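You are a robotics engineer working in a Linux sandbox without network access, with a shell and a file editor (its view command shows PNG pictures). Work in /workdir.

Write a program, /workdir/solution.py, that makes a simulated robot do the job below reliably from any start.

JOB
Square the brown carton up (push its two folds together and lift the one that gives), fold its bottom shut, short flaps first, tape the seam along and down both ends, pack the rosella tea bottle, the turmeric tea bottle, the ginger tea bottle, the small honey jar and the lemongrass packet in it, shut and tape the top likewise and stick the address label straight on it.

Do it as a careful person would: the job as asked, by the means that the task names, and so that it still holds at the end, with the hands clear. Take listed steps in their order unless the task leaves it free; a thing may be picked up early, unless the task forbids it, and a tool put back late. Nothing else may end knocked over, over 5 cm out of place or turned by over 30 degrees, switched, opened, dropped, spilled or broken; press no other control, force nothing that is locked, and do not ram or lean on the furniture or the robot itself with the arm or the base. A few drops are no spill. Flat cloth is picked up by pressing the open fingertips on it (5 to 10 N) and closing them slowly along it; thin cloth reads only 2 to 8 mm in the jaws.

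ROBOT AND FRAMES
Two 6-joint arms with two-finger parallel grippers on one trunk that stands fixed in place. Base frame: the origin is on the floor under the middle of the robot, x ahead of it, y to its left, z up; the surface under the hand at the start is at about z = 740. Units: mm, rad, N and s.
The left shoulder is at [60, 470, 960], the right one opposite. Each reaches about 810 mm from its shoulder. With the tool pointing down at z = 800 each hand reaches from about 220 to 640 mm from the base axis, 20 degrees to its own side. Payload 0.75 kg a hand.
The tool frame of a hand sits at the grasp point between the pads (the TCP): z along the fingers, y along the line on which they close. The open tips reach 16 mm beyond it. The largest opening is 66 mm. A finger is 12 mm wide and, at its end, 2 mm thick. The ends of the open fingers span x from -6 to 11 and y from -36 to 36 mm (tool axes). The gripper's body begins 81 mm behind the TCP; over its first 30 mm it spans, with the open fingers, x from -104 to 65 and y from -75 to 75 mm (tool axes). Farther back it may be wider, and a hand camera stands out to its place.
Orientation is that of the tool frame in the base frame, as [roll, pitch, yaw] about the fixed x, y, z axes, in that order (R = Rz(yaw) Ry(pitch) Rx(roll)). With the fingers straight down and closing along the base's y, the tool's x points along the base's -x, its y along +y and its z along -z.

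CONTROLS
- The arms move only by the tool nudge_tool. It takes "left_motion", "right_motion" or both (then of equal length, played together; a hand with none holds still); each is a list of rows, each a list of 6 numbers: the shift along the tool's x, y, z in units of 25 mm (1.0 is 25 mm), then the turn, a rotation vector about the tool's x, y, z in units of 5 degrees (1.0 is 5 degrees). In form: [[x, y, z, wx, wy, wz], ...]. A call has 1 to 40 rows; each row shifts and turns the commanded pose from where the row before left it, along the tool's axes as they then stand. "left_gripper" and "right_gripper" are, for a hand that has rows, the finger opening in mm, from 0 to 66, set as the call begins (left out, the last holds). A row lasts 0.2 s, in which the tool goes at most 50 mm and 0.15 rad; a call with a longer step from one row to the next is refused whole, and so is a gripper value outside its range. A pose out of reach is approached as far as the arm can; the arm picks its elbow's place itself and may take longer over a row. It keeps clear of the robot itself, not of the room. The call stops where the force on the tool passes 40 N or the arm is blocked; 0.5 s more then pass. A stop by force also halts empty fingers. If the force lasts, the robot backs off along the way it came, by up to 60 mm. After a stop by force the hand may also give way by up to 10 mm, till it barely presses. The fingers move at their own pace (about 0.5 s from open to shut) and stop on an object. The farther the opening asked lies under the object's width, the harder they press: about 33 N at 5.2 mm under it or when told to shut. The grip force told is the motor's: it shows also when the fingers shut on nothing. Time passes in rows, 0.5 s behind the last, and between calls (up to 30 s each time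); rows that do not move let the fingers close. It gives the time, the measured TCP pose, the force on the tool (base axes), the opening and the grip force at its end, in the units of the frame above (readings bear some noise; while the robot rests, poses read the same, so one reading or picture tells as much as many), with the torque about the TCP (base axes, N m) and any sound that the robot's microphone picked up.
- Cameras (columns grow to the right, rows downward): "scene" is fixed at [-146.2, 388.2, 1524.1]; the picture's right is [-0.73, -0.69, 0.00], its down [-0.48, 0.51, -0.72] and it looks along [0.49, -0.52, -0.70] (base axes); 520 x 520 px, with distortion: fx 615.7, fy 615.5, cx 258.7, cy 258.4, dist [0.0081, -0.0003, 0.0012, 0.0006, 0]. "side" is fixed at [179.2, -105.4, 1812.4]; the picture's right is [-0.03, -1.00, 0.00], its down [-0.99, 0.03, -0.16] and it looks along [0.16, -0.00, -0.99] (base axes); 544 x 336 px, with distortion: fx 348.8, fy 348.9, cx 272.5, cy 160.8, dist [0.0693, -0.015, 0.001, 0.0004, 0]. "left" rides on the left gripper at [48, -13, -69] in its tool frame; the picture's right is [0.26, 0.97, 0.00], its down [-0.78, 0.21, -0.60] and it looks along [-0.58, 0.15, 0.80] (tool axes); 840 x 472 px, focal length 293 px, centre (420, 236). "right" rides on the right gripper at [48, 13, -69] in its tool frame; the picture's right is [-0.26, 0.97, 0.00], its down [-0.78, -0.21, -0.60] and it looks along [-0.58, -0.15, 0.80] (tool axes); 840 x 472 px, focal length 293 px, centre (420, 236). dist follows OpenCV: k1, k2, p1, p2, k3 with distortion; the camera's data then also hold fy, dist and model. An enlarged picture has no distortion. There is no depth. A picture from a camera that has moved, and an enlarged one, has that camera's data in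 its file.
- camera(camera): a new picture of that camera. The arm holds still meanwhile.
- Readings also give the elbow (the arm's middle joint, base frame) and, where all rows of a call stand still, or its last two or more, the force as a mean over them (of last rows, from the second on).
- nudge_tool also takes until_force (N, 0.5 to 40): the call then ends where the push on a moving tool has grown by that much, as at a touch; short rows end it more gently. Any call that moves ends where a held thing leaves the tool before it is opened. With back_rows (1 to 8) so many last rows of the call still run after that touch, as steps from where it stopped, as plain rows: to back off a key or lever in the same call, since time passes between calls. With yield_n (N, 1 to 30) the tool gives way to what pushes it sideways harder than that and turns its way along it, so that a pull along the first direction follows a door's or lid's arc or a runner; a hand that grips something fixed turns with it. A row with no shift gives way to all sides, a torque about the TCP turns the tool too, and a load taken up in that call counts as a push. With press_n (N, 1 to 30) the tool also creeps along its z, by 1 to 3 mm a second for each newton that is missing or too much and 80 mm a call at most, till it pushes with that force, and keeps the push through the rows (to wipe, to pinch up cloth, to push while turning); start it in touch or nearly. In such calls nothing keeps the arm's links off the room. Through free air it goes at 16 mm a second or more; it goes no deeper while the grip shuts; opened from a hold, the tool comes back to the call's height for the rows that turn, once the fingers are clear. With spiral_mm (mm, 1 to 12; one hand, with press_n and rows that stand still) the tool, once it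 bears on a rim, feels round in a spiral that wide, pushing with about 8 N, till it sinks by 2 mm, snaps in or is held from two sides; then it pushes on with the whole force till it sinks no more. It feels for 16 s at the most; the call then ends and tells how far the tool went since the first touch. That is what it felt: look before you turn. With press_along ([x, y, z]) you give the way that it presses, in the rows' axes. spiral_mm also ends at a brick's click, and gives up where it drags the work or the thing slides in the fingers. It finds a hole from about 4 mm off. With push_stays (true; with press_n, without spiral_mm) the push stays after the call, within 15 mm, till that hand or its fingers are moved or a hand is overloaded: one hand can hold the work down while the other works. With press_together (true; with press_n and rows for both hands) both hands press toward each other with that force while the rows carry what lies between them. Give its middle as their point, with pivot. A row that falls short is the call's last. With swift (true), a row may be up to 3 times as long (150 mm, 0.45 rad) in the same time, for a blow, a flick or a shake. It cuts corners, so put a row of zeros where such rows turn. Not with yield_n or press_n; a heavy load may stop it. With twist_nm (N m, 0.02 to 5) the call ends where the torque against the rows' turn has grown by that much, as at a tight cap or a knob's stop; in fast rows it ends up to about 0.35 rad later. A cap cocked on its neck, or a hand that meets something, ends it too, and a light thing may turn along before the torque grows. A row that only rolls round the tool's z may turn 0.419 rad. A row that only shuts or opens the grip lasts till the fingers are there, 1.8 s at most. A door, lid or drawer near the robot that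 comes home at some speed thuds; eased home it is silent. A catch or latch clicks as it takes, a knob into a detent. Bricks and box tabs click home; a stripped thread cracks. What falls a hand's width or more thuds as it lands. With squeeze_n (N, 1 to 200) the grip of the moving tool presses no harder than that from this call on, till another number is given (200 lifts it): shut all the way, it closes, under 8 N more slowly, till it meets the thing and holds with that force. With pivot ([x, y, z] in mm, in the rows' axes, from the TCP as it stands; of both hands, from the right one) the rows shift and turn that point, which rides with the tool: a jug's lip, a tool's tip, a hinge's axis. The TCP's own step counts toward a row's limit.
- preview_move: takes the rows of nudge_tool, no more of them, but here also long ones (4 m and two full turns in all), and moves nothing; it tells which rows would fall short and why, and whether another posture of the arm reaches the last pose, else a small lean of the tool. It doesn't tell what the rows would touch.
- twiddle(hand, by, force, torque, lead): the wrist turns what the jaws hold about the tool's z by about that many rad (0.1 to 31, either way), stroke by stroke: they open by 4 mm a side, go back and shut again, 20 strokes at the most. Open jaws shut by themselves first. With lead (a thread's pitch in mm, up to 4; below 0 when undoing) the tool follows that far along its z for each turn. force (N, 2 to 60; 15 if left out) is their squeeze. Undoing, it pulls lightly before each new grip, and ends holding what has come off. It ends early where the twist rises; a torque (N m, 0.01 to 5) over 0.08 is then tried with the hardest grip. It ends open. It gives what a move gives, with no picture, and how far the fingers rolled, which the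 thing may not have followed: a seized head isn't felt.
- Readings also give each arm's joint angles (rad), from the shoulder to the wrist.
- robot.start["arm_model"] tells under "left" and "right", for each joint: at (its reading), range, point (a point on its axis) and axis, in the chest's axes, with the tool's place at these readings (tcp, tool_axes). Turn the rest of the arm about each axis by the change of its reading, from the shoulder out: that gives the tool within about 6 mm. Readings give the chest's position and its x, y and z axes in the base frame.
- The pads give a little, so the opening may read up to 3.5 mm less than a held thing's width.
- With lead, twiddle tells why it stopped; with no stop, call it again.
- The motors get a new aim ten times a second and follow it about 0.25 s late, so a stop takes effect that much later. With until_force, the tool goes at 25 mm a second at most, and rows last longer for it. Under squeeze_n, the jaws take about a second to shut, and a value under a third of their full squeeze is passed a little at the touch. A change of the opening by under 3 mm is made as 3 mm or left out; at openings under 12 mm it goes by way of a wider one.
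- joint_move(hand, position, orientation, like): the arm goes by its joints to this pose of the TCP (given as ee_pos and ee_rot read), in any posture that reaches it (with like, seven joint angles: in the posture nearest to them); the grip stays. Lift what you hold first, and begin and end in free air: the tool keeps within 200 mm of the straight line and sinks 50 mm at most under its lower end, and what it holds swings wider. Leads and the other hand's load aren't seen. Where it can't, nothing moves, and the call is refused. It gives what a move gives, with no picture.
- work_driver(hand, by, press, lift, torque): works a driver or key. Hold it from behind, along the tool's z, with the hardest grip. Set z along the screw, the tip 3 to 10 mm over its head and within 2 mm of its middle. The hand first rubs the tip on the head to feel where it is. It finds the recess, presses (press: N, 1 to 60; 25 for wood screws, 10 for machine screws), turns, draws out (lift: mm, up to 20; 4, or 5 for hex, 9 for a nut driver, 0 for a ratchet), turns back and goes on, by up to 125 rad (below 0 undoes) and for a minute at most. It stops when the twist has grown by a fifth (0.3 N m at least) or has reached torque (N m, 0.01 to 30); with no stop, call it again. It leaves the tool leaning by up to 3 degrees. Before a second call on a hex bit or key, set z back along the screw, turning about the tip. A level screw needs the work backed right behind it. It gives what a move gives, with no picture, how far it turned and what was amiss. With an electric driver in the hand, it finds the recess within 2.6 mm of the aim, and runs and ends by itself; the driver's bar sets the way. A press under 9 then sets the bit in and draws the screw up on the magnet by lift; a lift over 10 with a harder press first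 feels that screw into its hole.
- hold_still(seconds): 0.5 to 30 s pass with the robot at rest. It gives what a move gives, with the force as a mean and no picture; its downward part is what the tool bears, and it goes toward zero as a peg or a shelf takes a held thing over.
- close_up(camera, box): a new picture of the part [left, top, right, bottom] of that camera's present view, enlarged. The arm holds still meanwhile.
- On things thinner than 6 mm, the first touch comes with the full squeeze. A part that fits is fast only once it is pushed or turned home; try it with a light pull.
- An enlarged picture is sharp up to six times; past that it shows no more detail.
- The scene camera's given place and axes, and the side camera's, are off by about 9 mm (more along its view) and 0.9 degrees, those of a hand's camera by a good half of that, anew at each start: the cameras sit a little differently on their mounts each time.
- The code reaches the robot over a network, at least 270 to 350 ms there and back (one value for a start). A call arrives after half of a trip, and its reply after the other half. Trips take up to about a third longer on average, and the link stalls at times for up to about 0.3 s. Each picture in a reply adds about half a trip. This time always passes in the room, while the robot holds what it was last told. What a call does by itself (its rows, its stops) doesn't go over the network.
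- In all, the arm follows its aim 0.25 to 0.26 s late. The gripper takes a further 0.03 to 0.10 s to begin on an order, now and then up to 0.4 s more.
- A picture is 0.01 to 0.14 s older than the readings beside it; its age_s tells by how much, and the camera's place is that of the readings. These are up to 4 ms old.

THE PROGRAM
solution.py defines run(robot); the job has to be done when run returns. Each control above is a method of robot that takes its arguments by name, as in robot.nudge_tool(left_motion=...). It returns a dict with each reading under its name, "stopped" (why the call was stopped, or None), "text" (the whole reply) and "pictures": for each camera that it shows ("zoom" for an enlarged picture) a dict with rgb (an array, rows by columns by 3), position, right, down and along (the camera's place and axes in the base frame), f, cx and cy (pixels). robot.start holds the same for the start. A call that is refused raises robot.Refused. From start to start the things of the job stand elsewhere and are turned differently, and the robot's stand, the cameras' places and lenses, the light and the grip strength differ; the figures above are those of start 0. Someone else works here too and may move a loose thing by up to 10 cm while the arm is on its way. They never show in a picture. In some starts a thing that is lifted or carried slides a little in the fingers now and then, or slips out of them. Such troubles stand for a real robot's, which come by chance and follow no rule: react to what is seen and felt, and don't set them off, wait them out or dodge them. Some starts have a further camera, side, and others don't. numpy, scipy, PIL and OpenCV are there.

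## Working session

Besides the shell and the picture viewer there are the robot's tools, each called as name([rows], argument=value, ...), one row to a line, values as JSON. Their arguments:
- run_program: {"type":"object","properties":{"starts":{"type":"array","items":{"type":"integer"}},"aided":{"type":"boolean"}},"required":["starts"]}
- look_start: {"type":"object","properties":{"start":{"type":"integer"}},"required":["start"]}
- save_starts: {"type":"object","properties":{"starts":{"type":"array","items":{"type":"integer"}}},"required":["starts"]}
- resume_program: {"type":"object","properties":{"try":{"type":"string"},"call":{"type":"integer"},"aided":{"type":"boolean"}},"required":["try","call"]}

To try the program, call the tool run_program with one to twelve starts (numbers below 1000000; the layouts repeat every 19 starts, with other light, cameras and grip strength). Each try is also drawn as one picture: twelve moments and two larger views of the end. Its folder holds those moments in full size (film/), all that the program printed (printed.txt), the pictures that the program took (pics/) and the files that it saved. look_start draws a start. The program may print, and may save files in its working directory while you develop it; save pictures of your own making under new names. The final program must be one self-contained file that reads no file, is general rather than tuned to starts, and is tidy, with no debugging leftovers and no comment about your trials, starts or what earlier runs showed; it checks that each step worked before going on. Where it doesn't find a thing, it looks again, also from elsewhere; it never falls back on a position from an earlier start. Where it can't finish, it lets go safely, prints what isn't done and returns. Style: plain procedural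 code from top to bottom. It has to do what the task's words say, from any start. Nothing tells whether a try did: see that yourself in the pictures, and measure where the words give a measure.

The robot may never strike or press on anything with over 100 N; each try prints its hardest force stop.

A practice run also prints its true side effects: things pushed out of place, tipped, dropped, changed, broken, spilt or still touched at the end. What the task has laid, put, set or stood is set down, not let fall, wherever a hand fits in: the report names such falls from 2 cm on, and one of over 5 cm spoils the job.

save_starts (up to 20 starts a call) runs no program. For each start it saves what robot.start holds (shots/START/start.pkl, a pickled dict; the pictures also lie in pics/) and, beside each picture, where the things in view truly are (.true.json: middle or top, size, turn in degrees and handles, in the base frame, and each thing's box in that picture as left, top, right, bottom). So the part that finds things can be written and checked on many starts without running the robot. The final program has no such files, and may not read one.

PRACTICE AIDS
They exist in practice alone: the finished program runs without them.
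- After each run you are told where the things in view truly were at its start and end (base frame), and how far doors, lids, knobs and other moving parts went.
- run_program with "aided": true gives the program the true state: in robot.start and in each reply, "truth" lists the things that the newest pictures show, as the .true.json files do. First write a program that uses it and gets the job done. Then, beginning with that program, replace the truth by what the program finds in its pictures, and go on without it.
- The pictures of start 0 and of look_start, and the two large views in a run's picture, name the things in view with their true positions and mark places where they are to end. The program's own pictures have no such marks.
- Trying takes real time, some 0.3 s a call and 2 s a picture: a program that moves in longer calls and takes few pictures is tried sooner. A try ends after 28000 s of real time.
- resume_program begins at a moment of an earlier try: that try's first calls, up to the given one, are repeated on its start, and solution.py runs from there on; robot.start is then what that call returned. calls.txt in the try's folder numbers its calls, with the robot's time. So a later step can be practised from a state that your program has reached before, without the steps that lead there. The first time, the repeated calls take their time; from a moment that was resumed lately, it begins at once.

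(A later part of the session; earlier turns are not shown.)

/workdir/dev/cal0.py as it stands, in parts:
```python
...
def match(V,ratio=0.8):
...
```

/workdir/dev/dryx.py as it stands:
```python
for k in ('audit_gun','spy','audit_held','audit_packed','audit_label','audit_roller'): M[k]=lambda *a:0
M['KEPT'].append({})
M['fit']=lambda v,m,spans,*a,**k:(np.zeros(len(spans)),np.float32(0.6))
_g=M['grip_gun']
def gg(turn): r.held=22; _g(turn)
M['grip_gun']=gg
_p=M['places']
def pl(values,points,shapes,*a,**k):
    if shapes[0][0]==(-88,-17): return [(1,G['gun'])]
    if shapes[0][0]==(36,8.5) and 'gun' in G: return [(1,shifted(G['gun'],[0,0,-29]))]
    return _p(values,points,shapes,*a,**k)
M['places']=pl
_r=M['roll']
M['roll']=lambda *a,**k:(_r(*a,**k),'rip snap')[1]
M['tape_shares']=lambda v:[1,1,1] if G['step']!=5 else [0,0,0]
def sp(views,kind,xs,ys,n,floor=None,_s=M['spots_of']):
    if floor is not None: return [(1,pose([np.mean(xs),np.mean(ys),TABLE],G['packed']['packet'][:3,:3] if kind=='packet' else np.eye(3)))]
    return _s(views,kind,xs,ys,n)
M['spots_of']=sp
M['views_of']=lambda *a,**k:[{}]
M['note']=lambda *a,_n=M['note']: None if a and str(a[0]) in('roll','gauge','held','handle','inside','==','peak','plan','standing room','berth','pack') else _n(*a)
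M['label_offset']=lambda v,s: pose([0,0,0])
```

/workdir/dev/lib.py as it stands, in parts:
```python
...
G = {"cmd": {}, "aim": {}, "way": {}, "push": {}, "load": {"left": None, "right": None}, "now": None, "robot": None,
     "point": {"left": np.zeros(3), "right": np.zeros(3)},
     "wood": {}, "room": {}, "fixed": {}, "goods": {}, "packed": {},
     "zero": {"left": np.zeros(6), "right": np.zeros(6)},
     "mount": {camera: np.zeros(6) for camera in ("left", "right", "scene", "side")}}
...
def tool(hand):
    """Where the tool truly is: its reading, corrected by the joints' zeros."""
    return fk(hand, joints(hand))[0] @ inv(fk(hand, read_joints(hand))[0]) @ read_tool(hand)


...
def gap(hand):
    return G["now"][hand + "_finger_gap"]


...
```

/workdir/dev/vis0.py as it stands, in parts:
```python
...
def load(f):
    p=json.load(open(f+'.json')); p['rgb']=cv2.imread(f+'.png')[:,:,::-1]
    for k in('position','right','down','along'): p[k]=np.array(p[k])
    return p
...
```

```bash
cd /workdir/dev && cat see.py; for s in 0 8 14; do ./lg 79 $s -g "last look|TROUB" | grep -B1 TROUB | grep -v "^--" | head -14; done
```

```text
def tint(view):
    """Log brightness and two log colour ratios of each pixel, less those of the table's wood."""
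    c = np.log(view["rgb"].astype(np.float32) + 4)
    return np.dstack([c[..., 1], c[..., 1] - c[..., 0], c[..., 2] - c[..., 1]]) - G["wood"].get(view["camera"], 0)


def sampled(view, image, points):
    """The image's values at a 2-D array of points; NaN outside of it."""
    uv = project(view, points).astype(np.float32)
    return cv2.remap(image, uv[..., 0], uv[..., 1], cv2.INTER_LINEAR, borderValue=(math.nan,) * 3)


def grid(xs, ys, z, mm):
    x, y = np.meshgrid(np.arange(*xs, mm), np.arange(*ys, mm), indexing="ij")
    return np.dstack([x, y, np.full(x.shape, float(z))])


def learn_wood(views):
    points, found = grid((280, 700), (-500, 330), TABLE, 10), {}
    for view in views:
        c = sampled(view, tint(view), points)
        found.setdefault(view["camera"], []).append(c[c[..., 0] > 4.3])
    G["wood"] = {camera: np.median(np.vstack(c), 0) for camera, c in found.items()}


def ramp(value, none, full):
    return np.clip((value - none) / (full - none), 0, 1)


COLOURS = {
    "wood": lambda l, a, b: ramp(np.hypot(a + 0.02, b), 0.16, 0.08) * ramp(l, -0.8, -0.6),
    "shade": lambda l, a, b: ramp(l, 0.1, -0.7),
    "white": lambda l, a, b: ramp(l, -0.1, 0.15) * ramp(b, 0.12, 0.22) * ramp(a, 0.36, 0.28),
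    "gold": lambda l, a, b: ramp(b, -0.15, -0.4) * ramp(a, -0.4, -0.25) * ramp(a, 0.25, 0.15),
    "green": lambda l, a, b: ramp(a - 0.5 * np.maximum(b, 0), 0.1, 0.25) * ramp(b, 0.4, 0.3),
    "blue": lambda l, a, b: ramp(b, 0.42, 0.55) * ramp(a, 0.25, 0.35),
}


def is_robot(c):
    return (c[..., 0] < -0.55) & (np.hypot(c[..., 1] - 0.15, c[..., 2] - 0.35) < 0.25)


def chart(views, colour, points):
    """How much the points of a level plane show that colour, over all views in which no arm hides them."""
    total, weights = 0, 1e-4
    for view in views:
        c = sampled(view, tint(view), points)
        ray = view["T"][:3, 3] - points
        weight = np.isfinite(c[..., 0]) * np.where(is_robot(c), 0.1, 1) * ray[..., 2] ** 2 / (ray ** 2).sum(-1)
        total, weights = total + weight * COLOURS[colour](*np.nan_to_num(c).transpose(2, 0, 1)), weights + weight
    return (total / weights).astype(np.float32)


def beyond(u, v, centre, half, radius=0):
    """How far points lie outside of a rectangle with rounded corners; below 0 inside."""
    du, dv = np.abs(u - centre[0]) - half[0], np.abs(v - centre[1]) - half[1]
    return np.hypot(np.maximum(du, 0), np.maximum(dv, 0)) + np.minimum(np.maximum(du, dv), 0) - radius


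def places(values, points, shapes, yaws=(0,), number=1, allowed=True):
    """The best places (score, frame) for shapes that are high in a chart and low round it."""
    mm = points[1, 0, 0] - points[0, 0, 0]
    n = int(max(math.hypot(*np.abs(c) + h) + r + 12 for c, h, r in shapes) / mm)
    x, y = np.mgrid[-n:n + 1, -n:n + 1] * mm
    scores = []
    for yaw in yaws:
        u, v = x * math.cos(yaw) + y * math.sin(yaw), y * math.cos(yaw) - x * math.sin(yaw)
        kernel = 0
        for shape in shapes:
            d = beyond(u, v, *shape)
            inner, outer = (d < 0) & (d > -25), (d > 2) & (d < 12)
            kernel = kernel + (inner / inner.sum() - outer / outer.sum()) / len(shapes)
        scores.append(cv2.filter2D(values, -1, kernel, borderType=cv2.BORDER_REPLICATE))
    score, turn, found = np.max(scores, 0) * allowed, np.argmax(scores, 0), []
    for _ in range(number):
        i = np.unravel_index(score.argmax(), score.shape)
        found.append((float(score[i]), pose([*points[i][:2], TABLE], Rz(yaws[turn[i]]))))
        score[np.linalg.norm(points - points[i], axis=-1) < 32] = 0
    return found


def block(xs, ys, zs):
    return np.array([[x, y, z] for x in xs for y in ys for z in zs], float)


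def drum(centre, radius, zs):
    a = np.arange(24) * math.pi / 12
    return np.vstack([np.c_[centre[0] + radius * np.cos(a), centre[1] + radius * np.sin(a), np.full(24, z)] for z in zs])


def nudged(T, x):
    """The frame shifted on the table and turned about the upright (degrees)."""
    return pose(T[:3, 3] + [x[0], x[1], 0], Rz(rad(x[2]) if len(x) > 2 else 0) @ T[:3, :3])


def hidden(eye, points, panels):
    """Which points lie behind one of the panels (rectangles given by their corners)."""
    out = np.zeros(len(points), bool)
    for a, b, c, _ in panels:
        normal = unit(np.cross(b - a, c - a))
        t = ((a - eye) @ normal) / ((points - eye) @ normal + 1e-9)
        hit = eye + t[:, None] * (points - eye) - a
        u, v = hit @ (b - a) / ((b - a) @ (b - a)), hit @ (c - a) / ((c - a) @ (c - a))
        out |= (t > 0) & ((1 - t) * np.linalg.norm(points - eye, axis=1) > 8) & (np.abs(u - 0.5) < 0.52) & (np.abs(v - 0.5) < 0.52)
    return out


def profiles(view, image, model, x, reach, panels):
    """Edge strength across the outlines of a model's convex parts, and how its numbers shift them (mm)."""
    eye, first, spots = view["T"][:3, 3], 0, []
    for part in model(x):
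        d = (part - eye) @ axes(part.mean(0) - eye, (1, 0.1, 0.01))
        hull = cv2.convexHull((d[:, :2] / np.maximum(d[:, 2:], 1)).astype(np.float32), returnPoints=False)[:, 0]
        for a, b in zip(hull, np.roll(hull, -1)):
            n = math.ceil(np.linalg.norm(part[a] - part[b]) / 8)
            spots += [(first + a, first + b, (k + 0.5) / n) for k in range(n)]
        first += len(part)
    a, b, t = np.array(spots).T
    ends = [(c[a.astype(int)], c[b.astype(int)]) for c in (np.vstack(model(x + d)) for d in [0, *np.eye(len(x)) * 0.1])]
    P, *moved = [A + (B - A) * t[:, None] for A, B in ends]
    along = ends[0][1] - ends[0][0]
    along /= np.linalg.norm(along, axis=1, keepdims=True)
    across = np.cross(along, P - eye)
    across /= np.linalg.norm(across, axis=1, keepdims=True)
    lines = P[:, None] + across[:, None] * np.arange(-reach - 2, reach + 2.1, 0.5)[:, None]
    c = np.mean([sampled(view, image, lines + along[:, None] * s) for s in np.linspace(-3, 3, 7)], 0)
    c = cv2.GaussianBlur(c, (5, 1), 1)
    strength = np.linalg.norm(c[:, 6:-2] - c[:, 2:-6], axis=-1)
    seen = np.isfinite(strength[:, 2 * reach]) & ~hidden(eye, P, panels)
    shifts = np.array([((M - P) * across).sum(1) / 0.1 for M in moved]).T
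    return np.nan_to_num(strength / (strength + 0.12))[seen], shifts[seen]


def fit(views, model, spans, panels=None, dark=False):
    """The numbers, within their spans, that lay a model's outlines on the views' edges, and how well (0 to 1)."""
    x, spans, score = np.zeros(len(spans)), np.array(spans, float), 0
    steps = np.stack(np.meshgrid(*[np.linspace(-1, 1, (41, 21, 13, 7, 5)[len(x) - 1])] * len(x)), -1).reshape(-1, len(x))
    images = [tint(view) for view in views]
    for image in [] if dark else images:
        robot = cv2.erode(is_robot(image).astype(np.uint8), np.ones((5, 5), np.uint8))
        image[cv2.dilate(robot, np.ones((11, 11), np.uint8)) > 0] = math.nan
    for share in (1, 0.4, 0.15, 0.06):
        reach = int(4 + 2.5 * share * spans.max())
        found = [profiles(view, image, model, x, reach, panels(x) if panels else []) for view, image in zip(views, images)]
        strength, shifts = np.vstack([f[0] for f in found]), np.vstack([f[1] for f in found])
        if len(strength) < 10:
            return x, 0
        blur = max(0.3, share * np.abs(shifts * spans).mean(0).max() * (steps[1] - steps[0]).max())
        index = np.clip(np.rint(2 * (shifts @ (steps * spans * share).T + reach)).astype(int), 0, 4 * reach)
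        scores = np.take_along_axis(cv2.GaussianBlur(strength, (6 * int(blur) + 3, 1), blur), index, 1).mean(0)
        x, score = x + steps[scores.argmax()] * spans * share, scores.max()
    return x, score


def sharpest(views, point, number=20):
    """The views that show a point largest."""
    sizes = [view["K"][0, 0] / at(inv(view["T"]), point)[2] for view in views]
    shown = [np.all(np.abs(project(view, point)[::-1] / view["size"] - 0.5) < 0.48) for view in views]
    return [views[i] for i in np.argsort(sizes)[::-1] if shown[i] and sizes[i] > 0][:number]


def refined(views, T, parts, spans, **options):
    views = sharpest(views, at(T, np.vstack(parts).mean(0)))
    if not views:
        return T, 0
    x, score = fit(views, lambda x: [at(nudged(T, x), part) for part in parts], spans, **options)
    return nudged(T, x), score
last look jar 0.48 [3.7 -12.] 0.0
TROUBLE the jar is not where it was
last look jar 0.48 [3.1 -10.2] 0.0
TROUBLE the jar is not where it was
last look jar 0.47 [2.5 -8.7] 0.0
TROUBLE the jar is not where it was
last look jar 0.45 [5.3 -15.3] 0.0
TROUBLE the jar is not where it was
last look jar 0.43 [7.9 -20.7] 0.0
TROUBLE the jar is not where it was
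last look bottle 3 0.83 [-1.1 -0.4] -0.0
TROUBLE a move was stopped (stopped in row 3 (right hand): the held thing left the tool; the commanded pose is now the measured one)
last look jar 0.93 [-0.2 -1.6] 0.0
TROUBLE a move was stopped (stopped in row 3 (right hand): the held thing left the tool; the commanded pose is now the measured one)
last look jar 0.49 [59.4 42.1] 0.0
TROUBLE the jar is not where it was
last look bottle 3 0.98 [0.9 0.4] -0.0
TROUBLE a move was stopped (stopped in row 3 (right hand): the held thing left the tool; the commanded pose is now the measured one)
last look jar 0.92 [-0.2 -0.5] 0.0
TROUBLE a move was stopped (stopped in row 3 (right hand): the held thing left the tool; the commanded pose is now the measured one)
TROUBLE a move was stopped (stopped in row 2 (right hand): the held thing left the tool; the commanded pose is now the measured one)
last look jar 0.82 [-46.8 -7.7] 0.0
TROUBLE the jar is not where it was
```

```bash
cd /workdir/dev && ./lg 79 0 6 6 -g "last look|TROUB|OFF|transfer|^pack|spots" | head -40; ./lg 79 16 6 6 -g "last look|TROUB|OFF|transfer|^pack|spots|SLID" | head -40;  ./lg 79 8 6 6 -g "last look|TROUB|OFF|transfer|^pack|spots|SLID" | head -14; cat cam.py
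```

```text
## 079_start0
packet [0.64, 0.41, 0.37]
pack jar (339,107,109)
last look jar 0.48 [3.7 -12.] 0.0
TROUBLE the jar is not where it was
packet [0.64, 0.41, 0.37]
pack jar (339,106,109)
last look jar 0.48 [3.1 -10.2] 0.0
TROUBLE the jar is not where it was
packet [0.64, 0.41, 0.37]
pack jar (340,105,109)
last look jar 0.47 [2.5 -8.7] 0.0
TROUBLE the jar is not where it was
packet [0.64, 0.41, 0.37]
pack jar (339,107,109)
last look jar 0.45 [5.3 -15.3] 0.0
TROUBLE the jar is not where it was
packet [0.64, 0.41, 0.37]
pack jar (340,105,109)
last look jar 0.43 [7.9 -20.7] 0.0
TROUBLE the jar is not where it was
packet [0.64, 0.41, 0.37]
pack jar (339,107,94)
last look jar 0.76 [0.1 -2.9] 0.0
packet [0.64, 0.41, 0.37]
spots 4 16 True
transfer packet (330,222,103) -> (350,95,-97) lift 30 lean 0
last look packet 0.9 [-0.1 -0.8] 0.1
 GOODS OFF lemongrass [352. 94. 770.] tilt 0 off 3
packet [0.65, 0.4, 0.35]
pack packet (352,94,83)
last look packet 0.83 [-0.6 -3.4] -0.9
packet []
pack bottle 1 (248,77,86)
last look bottle 1 0.99 [-0.4 -0.8] -0.0
packet []
spots 25 40 True
transfer bottle 2 (428,190,-0) -> (290,50,-0) lift 30 lean 0
last look bottle 2 0.99 [-0.3 -0.] 0.0
 GOODS OFF rosella [289. 46. 795.] tilt 0 off 4
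## 079_start16
packet [0.65, 0.39, 0.32]
spots 5 25 True
transfer jar (272,234,-0) -> (290,50,-90) lift 90 lean 12
last look jar 0.85 [-0.9 -0.8] 0.0
packet [0.66, 0.39, 0.33]
pack jar (290,53,-9)
last look jar 0.82 [-1. -0.3] 0.0
packet [0.66, 0.39, 0.33]
spots 34 6 True
transfer packet (268,145,7) -> (275,80,69) lift 30 lean 0
last look packet 0.9 [-0.1 0.2] -0.6
packet [0.52, 0.33, 0.28]
pack packet (274,81,68)
last look packet 0.85 [-0. 0.4] 1.1
packet []
spots 40 20 True
transfer bottle 1 (466,121,-0) -> (290,80,-0) lift 135 lean 0
last look bottle 1 0.99 [0.9 0.1] 0.0
 GOODS OFF ginger [305. 93. 795.] tilt 0 off 20
packet []
pack bottle 1 (305,94,67)
last look bottle 1 0.96 [-0.7 0.9] -0.0
packet []
spots 20 35 True
transfer bottle 2 (381,121,-0) -> (290,65,-0) lift 30 lean 0
last look bottle 2 0.99 [-0.2 0.3] 0.0
 GOODS OFF turmeric [307. 78. 795.] tilt 0 off 21
packet []
spots 25 30 True
transfer bottle 2 (307,78,-0) -> (290,65,-0) lift 30 lean 0
last look bottle 2 0.98 [0. -0.6] 0.0
 GOODS OFF turmeric [279. 52. 795.] tilt 0 off 17
packet []
pack bottle 2 (279,52,67)
last look bottle 2 0.98 [-0.7 0.8] -0.0
packet []
spots 40 15 True
transfer bottle 3 (363,206,-0) -> (320,80,-0) lift 30 lean 0
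last look bottle 3 0.99 [0.3 -0.5] 0.0
## 079_start8
packet [0.57, 0.41, 0.35]
spots 0 0 False
transfer bottle 1 (244,63,-0) -> (260,385,-0) lift 135 lean 12
last look bottle 1 0.89 [0.2 -2.8] 0.0
packet [0.57, 0.41, 0.35]
 GOODS OFF turmeric [260. 384. 795.] tilt 0 off 3
spots 15 35 True
transfer jar (426,195,-0) -> (290,80,90) lift 135 lean 0
last look jar 0.49 [59.4 42.1] 0.0
TROUBLE the jar is not where it was
packet [0.57, 0.41, 0.35]
 GOODS OFF turmeric [260. 384. 795.] tilt 0 off 3 small [485. 238. 772.] tilt 0 off 3
spots 15 35 True


def small(x):
    return pose(x[:3], Rot.from_rotvec(x[3:6]).as_matrix())


def camera_pose(view, zero, mount):
    camera, T = view["camera"], view["given"]
    if camera in SHOULDER:
        T = fk(camera, view["q"] + zero[camera])[0] @ view["in tool"]
    return T @ small(mount[camera])


def as_view(camera, p):
    R = Rot.from_matrix(np.column_stack([p["right"], p["down"], p["along"]])).as_matrix()
    view = {"camera": camera, "rgb": np.ascontiguousarray(p["rgb"]), "given": pose(p["position"], R),
            "K": np.array([[p["f"], 0, p["cx"]], [0, p.get("fy", p["f"]), p["cy"]], [0, 0, 1.0]]),
            "dist": np.array(p.get("dist", np.zeros(5)), float), "size": p["rgb"].shape[:2]}
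    if camera in SHOULDER:
        view["q"] = read_joints(camera)
        view["in tool"] = inv(fk(camera, view["q"])[0]) @ view["given"]
    view["T"] = camera_pose(view, G["zero"], G["mount"])
    return view


def picture(camera, box=None):
    if box is None:
        return as_view(camera, call("camera", camera=camera)["pictures"][camera])
    return as_view(camera, call("close_up", camera=camera, box=box)["pictures"]["zoom"])


def project(view, points):
    d = at(inv(view["T"]), points)
    depth = np.maximum(d[..., 2], 1e-3)
    x, y = np.clip(d[..., 0] / depth, -2, 2), np.clip(d[..., 1] / depth, -2, 2)
    k1, k2, p1, p2, k3 = view["dist"]
    r = np.minimum(x * x + y * y, 1.5)
    s = 1 + r * (k1 + r * (k2 + r * k3))
    x, y = x * s + 2 * p1 * x * y + p2 * (r + 2 * x * x), y * s + p1 * (r + 2 * y * y) + 2 * p2 * x * y
    K = view["K"]
    return np.stack([K[0, 2] + K[0, 0] * x, K[1, 2] + K[1, 1] * y], -1)


def rays(view, pixels):
    """Unit rays in the camera's axes."""
    flat = cv2.undistortPoints(np.asarray(pixels, float).reshape(-1, 1, 2), view["K"], view["dist"])[:, 0]
    d = np.c_[flat, np.ones(len(flat))]
    return d / np.linalg.norm(d, axis=1, keepdims=True)


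def close_view(camera, point, radius):
    """An enlarged picture of a fixed camera round a point."""
    view = G["fixed"][camera]
    rows_, columns = view["size"]
    u, v = project(view, point)
    h = min(view["K"][0, 0] * radius / at(inv(view["T"]), point)[2], rows_ / 2)
    w = h * columns / rows_
    u, v = np.clip(u, w, columns - w), np.clip(v, h, rows_ - h)
    return picture(camera, [int(u - w), int(v - h), int(u + w), int(v + h)])
```

```bash
cd /workdir/dev && cat > drift.py <<'E'
#!/usr/bin/env python3
import sys,glob,re
for d in sorted(glob.glob(f'/workdir/runs/{int(sys.argv[1]):03d}_start*'),key=lambda d:int(d.split('start')[1])):
    s=d.split('start')[1]+':'; last=None
    for l in open(d+'/log.txt'):
        if l.startswith('=='): s+=f' |{l.split()[1]}'
        m=re.match(r'carton ([\d.]+) #\d+ \((-?\d+),(-?\d+),(-?\d+)\) shear (-?\d+)',l)
        if m:
            c=[int(x) for x in m.groups()[1:]]
            if last is None or max(abs(a-b) for a,b in zip(c,last))>2: s+=f' {c[0]},{c[1]},{c[2]}s{c[3]}'; last=c
    print(s)
E
chmod +x drift.py; ./drift.py 79; ./lg 79 17 3 4 -v "^fold|^crease|C=|gun off|gauge" | head -40
```

```text
0: |0 |1 268,-226,0s-7 |2 356,-162,68s-7 |3 354,-167,69s-1 362,-170,71s-1 368,-167,67s-1 |4 |5 358,-162,68s4 |6 352,-164,69s4 |7 348,-165,67s4 351,-154,61s3 |8 |9
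1: |0 |1 306,-207,-4s-8 |2 368,-156,68s-11 |3 371,-162,70s-5 343,-146,70s-2 432,-180,84s0 432,-162,93s-5 431,-154,99s-11 469,-147,101s-10 559,-107,86s-4
2: |0 |1 274,-236,-3s-7 |2 351,-159,68s-7 |3 349,-165,67s-1 357,-165,69s-2 364,-160,65s-2 |4 |5 352,-160,68s3 |6 348,-165,68s4 |7 361,-147,60s1 |8 |9
4: |0
5: |0 |1
7: |0 |1 304,-221,1s-6 |2 369,-158,68s-10 371,-158,68s-15 |3 367,-178,83s-13 367,-181,83s-13
8: |0 |1 276,-257,-1s-8 |2 355,-153,67s-9 356,-159,68s-10 354,-162,70s-12 |3 351,-161,69s-5 326,-153,74s-2 331,-165,76s-3 335,-159,74s-1 |4 |5 353,-160,68s3 |6 350,-165,67s3 |7 342,-168,67s2 357,-158,61s0 |8 |9
12: |0 |1 277,-225,-3s-7 |2 355,-155,68s-7 354,-160,68s-8 |3 351,-163,68s-2 331,-157,71s1 330,-160,73s-1 336,-170,75s-1 336,-166,73s-1 |4 339,-166,74s-4 |5 359,-164,69s2 |6 354,-167,69s2
13: |0 |1
14: |0 |1 271,-222,-2s-6 |2 354,-156,68s-9 354,-159,70s-11 |3 347,-168,69s-5 326,-148,76s-1 326,-165,71s4 370,-177,73s-2 367,-177,72s-1 372,-172,69s-1 |4 375,-173,69s-3 |5 359,-159,67s4 |6 353,-161,68s4 362,-167,68s8 354,-161,68s4 |7 355,-165,67s4 |8 359,-164,66s2 |9 357,-157,66s2
16: |0 |1 266,-230,1s-9 |2 352,-157,67s-8 |3 346,-165,67s-1 322,-151,77s-4 357,-171,77s-2 357,-168,78s-3 359,-164,75s-1 |4 362,-164,76s-5 |5 356,-160,68s4 |6 352,-163,69s4 |7 353,-157,67s4 352,-166,68s4 356,-157,63s3 |8 360,-153,64s0 |9 356,-153,63s3
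17: |0 |1 272,-250,-2s-6 |2 351,-158,67s-6 |3 347,-166,69s-1 364,-179,67s-1 369,-173,63s-1 |4
## 079_start17
== 3 folding the bottom 269 527
carton 0.60 #299 (347,-166,69) shear -1 flaps [-1 -2 72 68] | off [0.6 -1.1 0.5] yaw -0.0 th 87 [-1.5, -1.5, 71.7, 67.4]
peak 1 161.11
peak -1 166.71
TROUBLE a move was stopped (stopped in row 3 (right hand): the held thing left the tool; the commanded pose is now the measured one)
carton 0.55 #335 (364,-179,67) shear -1 flaps [-1 -2 94 92] | off [1.9 -1.3 0.5] yaw -1.0 th 87 [-1.4, -1.4, 92.9, 89.6]
carton 0.57 #343 (363,-179,67) shear -1 flaps [-1 -2 94 91] | off [1.4 -0.9 0.5] yaw -0.8 th 87 [-1.4, -1.4, 92.9, 89.6]
carton 0.62 #369 (369,-173,63) shear -1 flaps [48 47 93 91] | off [1.5 -2. 0.5] yaw -0.0 th 87 [46.8, 46.5, 92.9, 88.7]
== 4 taping the bottom 369 707
handle 0.97 [-1. -1.7]
gun gripped #376 t=723 |r [428 -645 762] e=[-1 -1 -1] F=[-4 2 4] g=21.6
hold #391 t=758 |l [336 -156 965] e=[1 -3 3] F=[4 -13 28] g=65.9
roll #396 [-124 -51 -15] [0 0] fk [-2 -126 -50] true [1 -128 -51] g 21.6
roll #397 [-124 -51 -15] [8 0] fk [3 -106 -47] rip true [8 -129 -57] g 23.2
roll #398 [-124 -29 -15] [8 0] fk [5 -106 -26] rip true [8 -130 -37] g 23.2
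roll #399 [-124 -7 -15] [8 0] fk [4 -106 -2] rip true [9 -130 -13] g 23.2
roll #400 [-118 34 0] [0 0] fk [-1 -120 35] true [12 -122 31] g 21.9
roll #404 [-101 13 0] [0 0] fk [-1 -101 13] true [-2 -104 13] g 21.9
roll #405 [-101 13 0] [1 -8] fk [-1 -99 13] rip true [0 -102 12] g 21.9
roll #406 [-101 13 0] [1 -8] fk [-1 -99 12] true [-1 -100 13] g 21.9
roll #407 [-80 12 0] [1 -8] fk [-2 -78 13] rip true [-1 -80 13] g 21.6
roll #408 [-48 13 0] [1 -8] fk [-3 -47 13] rip true [0 -48 13] g 21.6
TROUBLE the left hand cannot reach [402. -124. 992.]
gun turned by 0
gun 0.74 0.76 (466,-599,31)
carton 0.49 #440 (369,-173,63) shear -0 flaps [88 92 90 85] | off [1.7 -2.5 0.5] yaw 0.0 th 87 [90.3, 90.4, 92.9, 90.6]
taped [0.33, 1.0, 0.0]
handle 0.97 [-3.8 -2.4]
gun gripped #447 t=871 |r [424 -644 763] e=[-1 -1 0] F=[-4 3 4] g=21.9
hold #461 t=905 |l [335 -156 965] e=[0 -3 3] F=[1 -4 26] g=65.9
roll #466 [-124 -51 -12] [0 0] fk [-3 -127 -50] true [-3 -129 -52] g 21.6
roll #467 [-124 -51 -12] [8 0] fk [3 -107 -49] rip true [6 -129 -59] g 23.2
roll #468 [-124 -29 -12] [8 0] fk [5 -107 -27] rip true [6 -128 -38] g 23.2
roll #469 [-124 -7 -12] [8 0] fk [4 -106 -3] rip true [8 -129 -14] g 23.2
roll #470 [-118 34 0] [0 0] fk [-1 -118 35] true [8 -119 31] g 21.6
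roll #474 [-101 13 0] [0 0] fk [-1 -100 14] true [0 -102 14] g 21.6
roll #475 [-101 14 0] [1 -8] fk [-4 -99 13] rip true [-3 -100 13] g 21.6
roll #476 [-101 13 0] [1 -8] fk [-2 -100 12] true [-1 -100 12] g 21.6
roll #477 [-80 12 0] [1 -8] fk [-1 -79 12] rip true [-2 -79 12] g 21.6
```

```bash
cd /workdir/dev && ./lg 79 16 3 3 | sed -n '/peak/,$p' | awk '/^ C=/{printf "%s\n",$0; next}{printf "%s", $0; if ($0 !~ /^(crease [0-9]|fold)/) printf "\n"}' | grep -v "^fold" | head -50 | cut -c1-170; ./lg 79 14 3 3 | sed -n '/peak/,$p' | awk '/^ C=/{printf "%s\n",$0; next}{printf "%s", $0; if ($0 !~ /^(crease [0-9]|fold)/) printf "\n"}' | grep -v "^fold" | head -24 | cut -c1-170
```

```text
peak 1 158.71
crease down #236 t=478 |r [272 -105 918] e=[0 -2 -2] F=[1 2 5] g=54.7
crease 48 #237 t=479 |r [272 -105 918] e=[-3 0 -3] F=[-5 -5 0] g=48.3 C=[312 -231 881] -21.8/90 lb=134 lw=87 rb=67
crease 41 #238 t=481 |r [272 -105 917] e=[1 -2 -4] F=[3 4 0] g=41.9 C=[316 -233 881] -21.8/90 lb=140 lw=87 rb=67
crease 34 #239 t=482 |r [268 -104 917] e=[0 -2 -4] F=[5 8 0] g=34.7 C=[315 -233 881] -21.8/90 lb=144 lw=87 rb=67
crease 27 #240 t=484 |r [265 -103 918] e=[0 -2 -3] F=[4 7 0] g=25.9 C=[316 -233 882] -21.8/90 lb=152 lw=87 rb=67
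TROUBLE a move was stopped (stopped in row 3 (right hand): the held thing left the tool; the commanded pose is now the measured one)
carton 0.53 #256 (322,-151,77) shear -4 flaps [-1 2 99 66] | off [-2.1 -1.1 0.5] yaw 1.0 th 87 [-1.0, -1.3, 102.7, 66.1]
carton 0.54 #264 (324,-152,76) shear -2 flaps [-3 3 103 68] | off [0.6 -2. 0.5] yaw -0.2 th 87 [-1.0, -1.3, 102.7, 66.1]
peak -1 167.17
crease down #268 t=534 |r [422 -149 917] e=[-1 -1 -3] F=[1 0 5] g=55.1
crease 48 #269 t=535 |r [419 -150 917] e=[0 -2 -4] F=[8 6 -1] g=46.4 C=[303 -223 881] -13.8/90 lb=96 rb=136 rw=88
crease 39 #270 t=537 |r [421 -149 917] e=[-2 0 -4] F=[-7 -5 2] g=40.3 C=[302 -225 881] -12.8/90 lb=96 rb=141 rw=87
crease 31 #271 t=539 |r [425 -149 917] e=[-3 1 -4] F=[-7 -4 1] g=30.8 C=[303 -225 881] -12.8/90 lb=96 rb=148 rw=87
crease 22 #272 t=540 |r [430 -150 917] e=[-2 1 -4] F=[-8 -4 0] g=21.6 C=[305 -228 881] -11.8/90 lb=96 rb=157 rw=87
TROUBLE a move was stopped (stopped in row 3 (right hand): the held thing left the tool; the commanded pose is now the measured one)
carton 0.52 #288 (357,-171,77) shear -2 flaps [-1 2 97 107] | off [1.3 -0.6 0.5] yaw 0.2 th 87 [-1.0, -1.3, 95.6, 100.8]
carton 0.51 #296 (357,-168,78) shear -3 flaps [2 -1 96 106] | off [0.6 2.7 0.5] yaw 0.5 th 87 [-1.0, -1.3, 95.6, 100.8]
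carton 0.57 #322 (359,-164,75) shear -1 flaps [48 50 97 102] | off [1. 0.8 0.5] yaw 0.1 th 87 [47.0, 46.8, 95.6, 100.6]
peak 1 161.67
crease down #237 t=491 |r [270 -111 919] e=[0 0 -2] F=[0 0 6] g=55.1
crease 48 #238 t=493 |r [272 -112 918] e=[-2 0 -3] F=[-4 -4 1] g=46.4 C=[318 -233 881] -20.7/90 lb=135 lw=87 rb=67
crease 40 #239 t=494 |r [271 -113 919] e=[1 -2 -2] F=[3 3 0] g=40.7 C=[321 -234 881] -20.7/90 lb=139 lw=87 rb=67
crease 33 #240 t=496 |r [268 -111 919] e=[1 -2 -2] F=[2 2 -1] g=33.1 C=[323 -235 882] -20.7/90 lb=147 lw=87 rb=67
TROUBLE a move was stopped (stopped in row 3 (right hand): the held thing left the tool; the commanded pose is now the measured one)
carton 0.52 #256 (326,-148,76) shear -1 flaps [-1 0 100 68] | off [0.5 0.6 0.5] yaw -1.1 th 87 [-1.3, -1.3, 100.7, 66.6]
carton 0.53 #264 (326,-148,76) shear -0 flaps [-1 2 102 69] | off [1.3 0.1 0.5] yaw -1.2 th 87 [-1.3, -1.3, 100.7, 66.6]
peak -1 166.33
crease down #268 t=547 |r [423 -146 919] e=[-1 -1 -2] F=[0 0 5] g=54.9
crease 48 #269 t=549 |r [419 -144 919] e=[-2 0 -2] F=[5 4 0] g=48.4 C=[304 -224 881] -12.7/90 lb=91 rb=134 rw=87
crease 40 #270 t=550 |r [422 -145 919] e=[-2 0 -2] F=[-7 -4 1] g=38.2 C=[305 -224 881] -11.7/90 lb=91 rb=140 rw=87
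crease 31 #271 t=552 |r [426 -144 918] e=[-3 2 -3] F=[-4 -3 2] g=31.8 C=[305 -224 882] -11.7/90 lb=91 rb=147 rw=87
TROUBLE a move was stopped (stopped in row 2 (right hand): the held thing left the tool; the commanded pose is now the measured one)
carton 0.30 #287 (326,-165,71) shear 4 flaps [-1 3 102 69] | off [-36.6 11.1 0.5] yaw -1.6 th 87 [-1.3, -1.3, 91.1, 93.4]
carton 0.51 #287 (370,-177,73) shear -2 flaps [-1 -2 93 98] | off [2.4 0.9 0.5] yaw 0.5 th 87 [-1.3, -1.3, 91.1, 93.4]
carton 0.52 #295 (367,-177,72) shear -1 flaps [-2 0 93 96] | off [1. 0.4 0.5] yaw -0.5 th 87 [-1.3, -1.3, 91.1, 93.4]
carton 0.55 #321 (372,-172,69) shear -1 flaps [47 47 92 94] | off [1.4 0.6 0.5] yaw -0.5 th 87 [46.5, 46.4, 91.1, 93.3]
```

```bash
cd /workdir/dev && cat > t16.py <<'E'
import sys,glob,pickle,numpy as np
exec(open('lib.py').read())
np.set_printoptions(precision=1,suppress=True,linewidth=200)
for d in sorted(glob.glob('/workdir/runs/079_start*')):
    R=pickle.load(open(d+'/rec.pkl','rb'))
    for i,r in enumerate(R):
        s=r['reply'].get('stopped')
        if s:
            h='right' if 'right' in s else 'left'
            out=f"{d[-7:]} #{r['n']} {s[15:62]} grip {r['args'].get(h+'_gripper')}"
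            for j in (i-1,i,i+1):
                q=R[j]
                if 'G' in q and h+'_ee_pos' in q['reply']:
                    G.update(q['G']); G['now']=q['reply']
                    out+=f" | {tool(h)[:3,3]-G['aim'][h][:3,3]} g{gap(h):.0f} f{q['reply'][h+'_grasp_force']:.0f}"
            print(out)
E
python3 t16.py
```

```text
_start0 #875 3 (right hand): the held thing left the tool; t grip 48.0 | [-2.7  0.1 -2.4] g55 f0 | [0. 0. 0.] g47 f3 | [0. 0. 0.] g47 f4
_start1 #240 3 (right hand): the held thing left the tool; t grip 31.870540987635884 | [-1.2 -0.9 -2.4] g38 f2 | [0. 0. 0.] g32 f2 | [ 0. -0.  0.] g32 f2
start12 #241 3 (right hand): the held thing left the tool; t grip 32.598461931061514 | [ 0.6 -1.2 -2.8] g41 f0 | [0. 0. 0.] g32 f2 | [0. 0. 0.] g32 f2
start14 #241 3 (right hand): the held thing left the tool; t grip 25.076552746974528 | [ 1.4 -2.3 -2. ] g33 f0 | [0. 0. 0.] g24 f3 | [-0.4 -0.5 -0. ] g24 f2
start14 #272 2 (right hand): the held thing left the tool; t grip 22.5307316141791 | [-2.8  1.5 -3. ] g32 f1 | [0. 0. 0.] g21 f2 | [-0.1 -0.  -0. ] g21 f2
start16 #241 3 (right hand): the held thing left the tool; t grip 19.688707017649172 | [-0.1 -2.3 -3.2] g26 f2 | [0. 0. 0.] g19 f2 | [0. 0. 0.] g19 f2
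start16 #273 3 (right hand): the held thing left the tool; t grip 13.446775924125868 | [-1.7  1.  -4.3] g22 f2 | [0. 0. 0.] g15 f2 | [-0.  -0.1 -0. ] g13 f3
start17 #155 4 (right hand): the force on the tool passed it grip None | [1.6 0.7 3.3] g66 f0 | [0. 0. 0.] g66 f0 | [-0.  -0.1  0. ] g66 f0
start17 #168 4 (right hand): the force on the tool passed it grip None | [0.4 0.8 3.3] g66 f0 | [0. 0. 0.] g66 f0 | [-0.  0. -0.] g66 f0
start17 #320 3 (right hand): the held thing left the tool; t grip 39.44408300768397 | [-1.5 -1.2 -4.1] g39 f2 | [0. 0. 0.] g40 f1 | [-0.1  0.  -0. ] g40 f1
_start5 #123 4 (right hand): the force on the tool passed it grip None | [1.  1.3 2.3] g66 f0 | [0. 0. 0.] g66 f0 | [ 0.   0.1 -0. ] g66 f0
_start5 #137 4 (right hand): the force on the tool passed it grip None | [1.3 0.6 2.1] g66 f0 | [0. 0. 0.] g66 f0 | [ 0.1  0.  -0. ] g66 f0
_start5 #151 4 (right hand): the force on the tool passed it grip None | [1.4 0.9 2.2] g66 f0 | [0. 0. 0.] g66 f0 | [-0.  0. -0.] g66 f0
_start5 #165 4 (right hand): the force on the tool passed it grip None | [0.3 0.8 2.2] g66 f0 | [0. 0. 0.] g66 f0 | [ 0.1  0.1 -0. ] g66 f0
_start5 #179 5 (right hand): the force on the tool passed it grip None | [1.8 0.8 2. ] g66 f0 | [0. 0. 0.] g66 f0 | [-0. -0. -0.] g66 f0
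_start5 #193 5 (right hand): the force on the tool passed it grip None | [0.4 0.6 2.1] g66 f0 | [0. 0. 0.] g66 f0 | [-0.  0.  0.] g66 f0
_start5 #207 4 (right hand): the force on the tool passed it grip None | [1.2 0.6 2. ] g66 f0 | [0. 0. 0.] g66 f0 | [ 0.   0.1 -0. ] g66 f0
_start8 #271 3 (right hand): the held thing left the tool; t grip 31.71094833803579 | [-1.2 -1.2 -1.5] g39 f3 | [0. 0. 0.] g32 f1 | [0. 0. 0.] g32 f0
_start8 #923 3 (right hand): the held thing left the tool; t grip 39.59683433369968 | [ 0.5 -2.8 -3.2] g49 f3 | [0. 0. 0.] g40 f1 | [-0. -0. -0.] g39 f1
```

```bash
cd /workdir/dev && cat s6.py; cat dry2.py | head -80; ./lg 79 2 7 7 | awk '/^ C=/{printf "%s\n",$0; next}{printf "%s", $0; if ($0 !~ /^(crease [0-9]|fold)/) printf "\n"}' | tail -10 | cut -c1-220
```

```text
HANGING = ((-95, -19, 19, 95), (-69, 1.5, 32, 90), (95, 66, 43, -6))
LYING = ((-95, 95), (-95, 95), (0, 0))


def on_label(L, x, z, slope, askew, side):
    """The left hand, its jaws one over the other, with the fingertips at a point of a label's frame."""
    return L @ tip_at([x, 0, z], Ry(rad(slope)) @ Rz(rad(askew)) @ axes(X, side * Y), (2, 0, 15))


def label_place():
    """The frame of the label as it is to lie: along the seam, in the middle of a long flap."""
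    return G["carton"]["B"] @ pose([-35, 0, 2.5], Rz(-math.pi / 2))


def peel_path(L, *hold):
    return [on_label(L, x - 43, z, *hold) for x, z in ((-30, 80), (-30, 0), (0, 0), (-5, 8), (-15, 25), (-35, 55), (-60, 90), (-60, 190))]


def laying_path(L, *hold):
    """The held end swings down about the free end, which sticks first; then the fingers slip off it."""
    arc = [(57 - math.sqrt(99.5 ** 2 - min(z, 62) ** 2), z) for z in (125, 78, 60, 45, 30, 18, 10)]
    return [on_label(L, x, z, 22, *hold) for x, z in arc + [(-41.8 - back, 12) for back in (10, 20, 35, 60)]]


def label_plan():
    """The slope, the angle askew and the camera's side with which the left hand has the most room for the label."""
    solids, best = obstacles("table", "label"), (-2000, None)
    for askew in (0, -15, 15, -30, 30):
        for side in (1, -1):
            room = room_for("left", laying_path(label_place(), askew, side), 0, solids) + 12
            for slope in (20, 30, 40):
                free = min(12, room, room_for("left", peel_path(G["label"], slope, askew, side), 24, solids) + 8)
                best = max(best, (free - abs(askew) / 15 - slope / 10, (slope, askew, side)), key=lambda b: b[0])
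    note("label plan", round(best[0], 1), best[1])  #D
    return best[1]


def take_label(*hold):
    """Pinch the label's free end and peel it off its feeder."""
    path = peel_path(G["label"], *hold)
    go("left", path[0], 24)
    mv("left", raised(path[1], 10), step=15)
    offset = settle("left", path[1])
    mv("left", shifted(path[2], offset), step=4)
    rel("left", [0, 0, 0], grip=0, rest=5, squeeze_n=200)
    st("label gripped", ["left"]); keep("label gripped", [picture("left")])  #D
    mv("left", [shifted(T, offset) for T in path[3:-1]], step=4)
    mv("left", path[-1], step=12)


def press_label(L, x):
    """Press the label down across its width with the right hand's open fingertips."""
    R = down(math.pi, rad(25))
    mv("right", [L @ tip_at([at(inv(L), G["aim"]["right"][:3, 3])[0], 0, 14], R), L @ tip_at([x, 0, 14], R)], step=8)
    mv("right", L @ tip_at([x, 0, 1], R), step=4)
    mv("right", L @ tip_at([x, 0, 0], R), push=[0, 0, -8], rest=3)
    st(f"press {x}"); spy(); audit_label(L)  #D


def label_offset(views, shape):
    """How the label is shifted and turned from its place, or None if it is not seen there.

    Its shape is given by lengths along it, with how far ahead and how high each lies."""
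    flat = grid((-95, 95), (-75, 75), 0, 1.5)
    ahead, height = (np.interp(flat[..., 0], shape[0], values) for values in shape[1:])
    white = chart(views, "white", at(label_place(), np.dstack([ahead, flat[..., 1], height])))
    score, T = places(white, flat, [((0, 0), (57, 38), 0)], np.radians(np.arange(-25, 26)))[0]
    note("label seen", round(score, 2), T[:2, 3], round(deg(heading_of(T))))  #D
    return raised(T, -TABLE) if score > 0.4 else None


def bring_label(*hold):
    """Hold the label over its place; returns the path that lays it straight, or None if the jaws are empty."""
    L = label_place()
    path = laying_path(L, *hold)
    mv("left", between("left", G["aim"]["left"], path[0], 20), step=15)
    offset = settle("left", path[1])
    views = views_from_above((-1,), 135)
    keep("hanging label", views); audit_label(L)  #D
    T = label_offset(views, HANGING)
    if T is None:
        return None
    straight = laying_path(L @ inv(shifted(T, -X * T[0, 3])), *hold)
    if (abs(T[1, 3]) > 4 or abs(heading_of(T)) > rad(2.5)) and room_for("left", straight, 0, obstacles("table", "label")) > -20:
        path = straight
    return [shifted(P, offset) for P in path]


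def lay_label(path):
    L = label_place()
    mv("left", path[1:7], step=4)
    go("right", L @ tip_at([45, 0, 50], down(math.pi, rad(25))), 44)
    press_label(L, 38)
    press_label(L, 0)
    set_grip("left", 12)
    mv("left", path[7:], step=3)
    rel("left", [-20, 60, 70])
    press_label(L, -38)
    rel("right", [0, 0, 0], rest=2)
    rel("right", [0, 0, 60], step=10)


def stick_label():
    for _ in range(4):
        rest()
        G["label"] = sought(find_label, "label", views_of(G["label"][:3, 3], 200))
        hold = label_plan()
        try:
            take_label(*hold)
        except Trouble as why:
            note("TROUBLE", why)  #D
            set_grip("left", 24)
            withdraw("left")
            continue
        path = bring_label(*hold[1:])
        if path:
            break
    else:
        raise Trouble("the label does not come off its feeder")
    lay_label(path)
    rest("left")
    views = look_at_carton(10)
    keep("labelled", views); audit_label(label_place())  #D
    rest()
    T = label_offset(views, LYING)
    if T is None or abs(heading_of(T)) > rad(8):
        raise Trouble("the label does not lie straight on the carton")


def let_go():
    """Lower whatever a hand still holds till it rests on something, open and draw back."""
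    for hand in SHOULDER:
        try:
            forget()
            while 1 < gap(hand) < 55 and G["now"][hand + "_grasp_force"] > 3 and (tool(hand) - G["aim"][hand])[2, 3] < 5:
                rel(hand, [0, 0, -8], step=4)
            G["load"][hand] = None
            set_grip(hand, 66, squeeze_n=200)
            withdraw(hand)
            rest(hand)
        except Trouble as why:
            print(f"The {hand} hand stays where it is: {why}.")


STEPS = [("finding the things", survey), ("squaring the carton up", square_up), ("standing it up", stand_up),
         ("folding the bottom", fold_flaps), ("taping the bottom", tape_seam), ("turning it over", turn_over), ("packing", pack),
         ("folding the top", fold_flaps), ("taping the top", tape_seam), ("sticking the label on", stick_label)]


def run(robot):
    begin(robot)
    for i, (name, step) in enumerate(STEPS):
        if i < G.get("step", 0) or i > G.get("until", 99): continue  #D
        G["step"] = i; note("==", i, name, G["n"], round(G["now"]["time_s"]))  #D
        try:
            step()
        except Trouble as why:
            note("FAILED", why, G.get("why")); raise  #D
            print(f"Stopped because {why}. Not done: {', '.join(name for name, _ in STEPS[i:])}.")
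            return let_go()
    print("The carton is packed, taped and labelled.")
#!/usr/bin/env python3
"""dry2.py layouts...: kinematic dry run of ../solution.py, finders replaced by the truth"""
import sys,pickle,os,time,numpy as np
sys.path.insert(0,'/workdir/dev')
from lay import things
os.makedirs('/tmp/dry'+sys.argv[1],exist_ok=True); os.chdir('/tmp/dry'+sys.argv[1])
NEAR={1:280,7:240,10:260,11:230,13:270}
def one(s):
    M={}; exec(compile(open('/workdir/solution.py').read(),'solution.py','exec'),M); globals().update({k:v for k,v in M.items() if k not in('things','os','time','sys')})
    d=things(s); s0=pickle.load(open(f'/workdir/shots/{s}/start.pkl','rb'))
    class R:
        class Refused(Exception): pass
        def __init__(s):
            s.now={k:v for k,v in s0.items() if k!='pictures'}; s.start=dict(s.now)
            s.T={h:pose(s.now[h+'_ee_pos'],Rot.from_euler('xyz',s.now[h+'_ee_rot']).as_matrix()) for h in SHOULDER}
            s.q={h:np.delete(np.array(s.now[h+'_joint angles']),2) for h in SHOULDER}
        def reply(s,dt):
            r=s.now=dict(s.now,stopped=None); r['time_s']+=dt
            for h in SHOULDER:
                T=fk(h,s.q[h])[0]; r[h+'_ee_pos']=list(T[:3,3]); r[h+'_ee_rot']=list(Rot.from_matrix(T[:3,:3]).as_euler('xyz')); r[h+'_joint angles']=list(np.insert(s.q[h],2,0))
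            return r
        def nudge_tool(s,**k):
            for h in SHOULDER:
                for row in k.get(h+'_motion',[]):
                    n=len(k[h+'_motion']); row=np.array(row)
                    if np.linalg.norm(row[:3])>2 or np.linalg.norm(row[3:])*rad(5)>0.15: note('DRY: row too long',row)
                    s.T[h]=s.T[h]@pose(row[:3]*25,Rot.from_rotvec(row[3:]*rad(5)).as_matrix())
                    q=follow(h,[s.T[h]],s.q[h],0)
                    if q is None: note('DRY: unreachable',h,s.T[h][:3,3].round())
                    else: s.q[h]=q[0]
                if h+'_gripper' in k:
                    g=k[h+'_gripper']
                    if g==0 and k.get('squeeze_n',200)>=20 and 'held' in s.__dict__ and s.held: g=s.held; s.held=None
                    elif g==0 and s.now[h+'_finger_gap'] not in (66,) and k.get('squeeze_n') in (3,6,12,200): g=min(s.now[h+'_finger_gap'],3) if k['squeeze_n']!=3 else s.now[h+'_finger_gap']
                    s.now[h+'_finger_gap']=g
            return s.reply(1+0.2*n)
        def joint_move(s,hand,position,orientation,like):
            s.T[hand]=pose(position,Rot.from_euler('xyz',orientation).as_matrix()); s.q[hand]=np.delete(like,2); return s.reply(3)
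        def hold_still(s,seconds): return s.reply(seconds)
    r=R()
    M['lag']=lambda *a:np.zeros(6); M['give']=lambda *a:np.zeros(6)
    def calibrate():
        near=NEAR.get(s,185); G['table']={'near':near,'left':420,'far':max(600,d['address label']['centre'][0]+110)}; furnish(near,G['table']['far']); G['room']['unknown']=[]; rest(); return []
    M['calibrate']=calibrate; M['views_of']=lambda *a,**k:[]; M['picture']=lambda *a,**k:{}; M['close_view']=lambda *a,**k:{}; M['keep']=lambda *a:0
    M['fit_frame']=M['audit_goods']=M['audit_carton']=M['cs']=M['st']=lambda *a,**k:0
    M['chart']=lambda views,c,p:np.zeros(p.shape[:2],np.float32); M['refined']=lambda v,T,*a,**k:(T,0.9)
    def fr(t,dy=0): return pose([*t['centre'][:2],TABLE],Rz(rad(t['yaw']+dy)))
    def places(values,points,shapes,yaws=(0,),number=1,allowed=1):
        c=shapes[0][0]
        if c==(0,-75): return [(1,G['flat'] if 'flat' in G else fr(d.get('brown carton',{'centre':[460 if s==1 else 420,-150 if s==1 else -250],'yaw':-90}),90))]
        if c==(36,8.5): return [(1,fr(d.get('blue tape gun',{'centre':[NEAR.get(s,185)+200,-490],'yaw':10})))]
        return [(1,fr(d['address label'],90))]
    M['places']=places
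    def spots_of(views,kind,xs,ys,n):
        if n==1: r.held=GOODS[kind]['width']; return [(1,pose([np.mean(xs),np.mean(ys),TABLE],G['goods']['packet'][:3,:3] if kind=='packet' else np.eye(3)))]
        have=[T for k,T in G['goods'].items() if k.startswith(kind) and T is not None]
        return [(1,T) for T in have or [fr(t) for k,t in d.items() if k.endswith(kind)]]
    M['spots_of']=spots_of; M['fit_carton']=lambda *a:0.5
    if os.path.exists('/workdir/dev/dryx.py'): exec(open('/workdir/dev/dryx.py').read(),dict(globals(),M=M,r=r,d=d,s=s))
    t=time.time(); M['run'](r); print('##',s,'cpu %.0f'%(time.time()-t)); print(''.join(l for l in open('log.txt') if not l.startswith(('flat ','gun ','label ','bottle [','jar [','packet [','last look'))).replace('  ',' '),end='')
for s in map(int,sys.argv[1:]): one(s)
carton 0.50 #932 (349,-166,67) shear 5 flaps [-40 -30 97 88] | off [50. 140.2 5.5] yaw -1.5 th 88 [-33.7, -36.3, 83.2, 91.6]
fold 0 behind [1. 1.] #939 t=1824 |l [409 -15 942] e=[1 0 -1] F=[1 -1 4] g=0.0 |r [280 -317 944] e=[-1 0 1] F=[1 0 5] g=0.0 C=[323 -233 807] 158.1/90 bb=90 bt=-36 ft=-34 lt=83 lw=88 rt=92
fold 0 behind [2. 1.] #940 t=1828 |l [380 -82 943] e=[2 1 1] F=[-5 11 -1] g=0.0 |r [309 -249 942] e=[-1 -1 -1] F=[-5 -6 0] g=0.0 C=[322 -235 807] 157.1/90 fb=90 lt=83 lw=88 rt=92 rw=88
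fold 20 behind [3. 2.] #941 t=1830 |l [373 -100 937] e=[3 3 -3] F=[-4 12 0] g=0.0 |r [317 -231 938] e=[-2 -2 -3] F=[-7 -9 1] g=0.0 C=[314 -215 807] 150.1/90 bb=90 bt=32 ft=3 lt=83 lw=88 rt=92 rw=88
fold 32 behind [5. 2.] #942 t=1831 |l [373 -106 933] e=[7 6 -3] F=[-5 18 3] g=0.0 |r [321 -224 931] e=[-2 -5 -5] F=[-8 -13 2] g=0.0 C=[317 -215 807] 150.1/90 bb=90 bt=40 ft=10 lt=84 lw=88 rt=92 rw=88
fold 45 behind [13. 1.] #943 t=1833 |l [379 -110 930] e=[17 11 1] F=[-4 18 6] g=0.0 |r [325 -217 924] e=[-2 -7 -5] F=[-10 -13 2] g=0.0 C=[324 -212 807] 149.1/90 bt=46 fb=90 ft=17 lt=85 lw=88 rt=92 rw=88
fold 75 behind [-1. 2.] #944 t=1835 |l [371 -125 901] e=[15 10 -5] F=[-2 12 6] g=0.0 |r [335 -197 908] e=[2 0 2] F=[-5 -7 11] g=0.0 C=[323 -212 807] 149.1/90 bb=90 bt=80 ft=58 lt=89 lw=88 rt=92 rw=88
fold 90 behind [-3. 4.] #945 t=1836 |l [370 -127 890] e=[14 9 -3] F=[0 6 12] g=0.0 |r [335 -191 896] e=[1 4 4] F=[4 1 12] g=0.0 C=[323 -212 807] 149.1/90 bb=90 bt=90 ft=84 lt=90 lw=88 rt=92 rw=88
fold 45 behind [3. -1.] #946 t=1839 |l [364 -119 931] e=[2 2 2] F=[8 -13 -1] g=0.0 |r [326 -210 927] e=[-1 0 -1] F=[5 6 -4] g=0.0 C=[323 -212 807] 149.1/90 bt=54 fb=90 ft=41 lt=88 lw=88 rt=92 rw=88
carton 0.50 #959 (361,-147,60) shear 1 flaps [50 45 97 93] | off [74. 133.3 5.5] yaw 1.2 th 88 [41.4, 46.3, 87.8, 91.5]
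```

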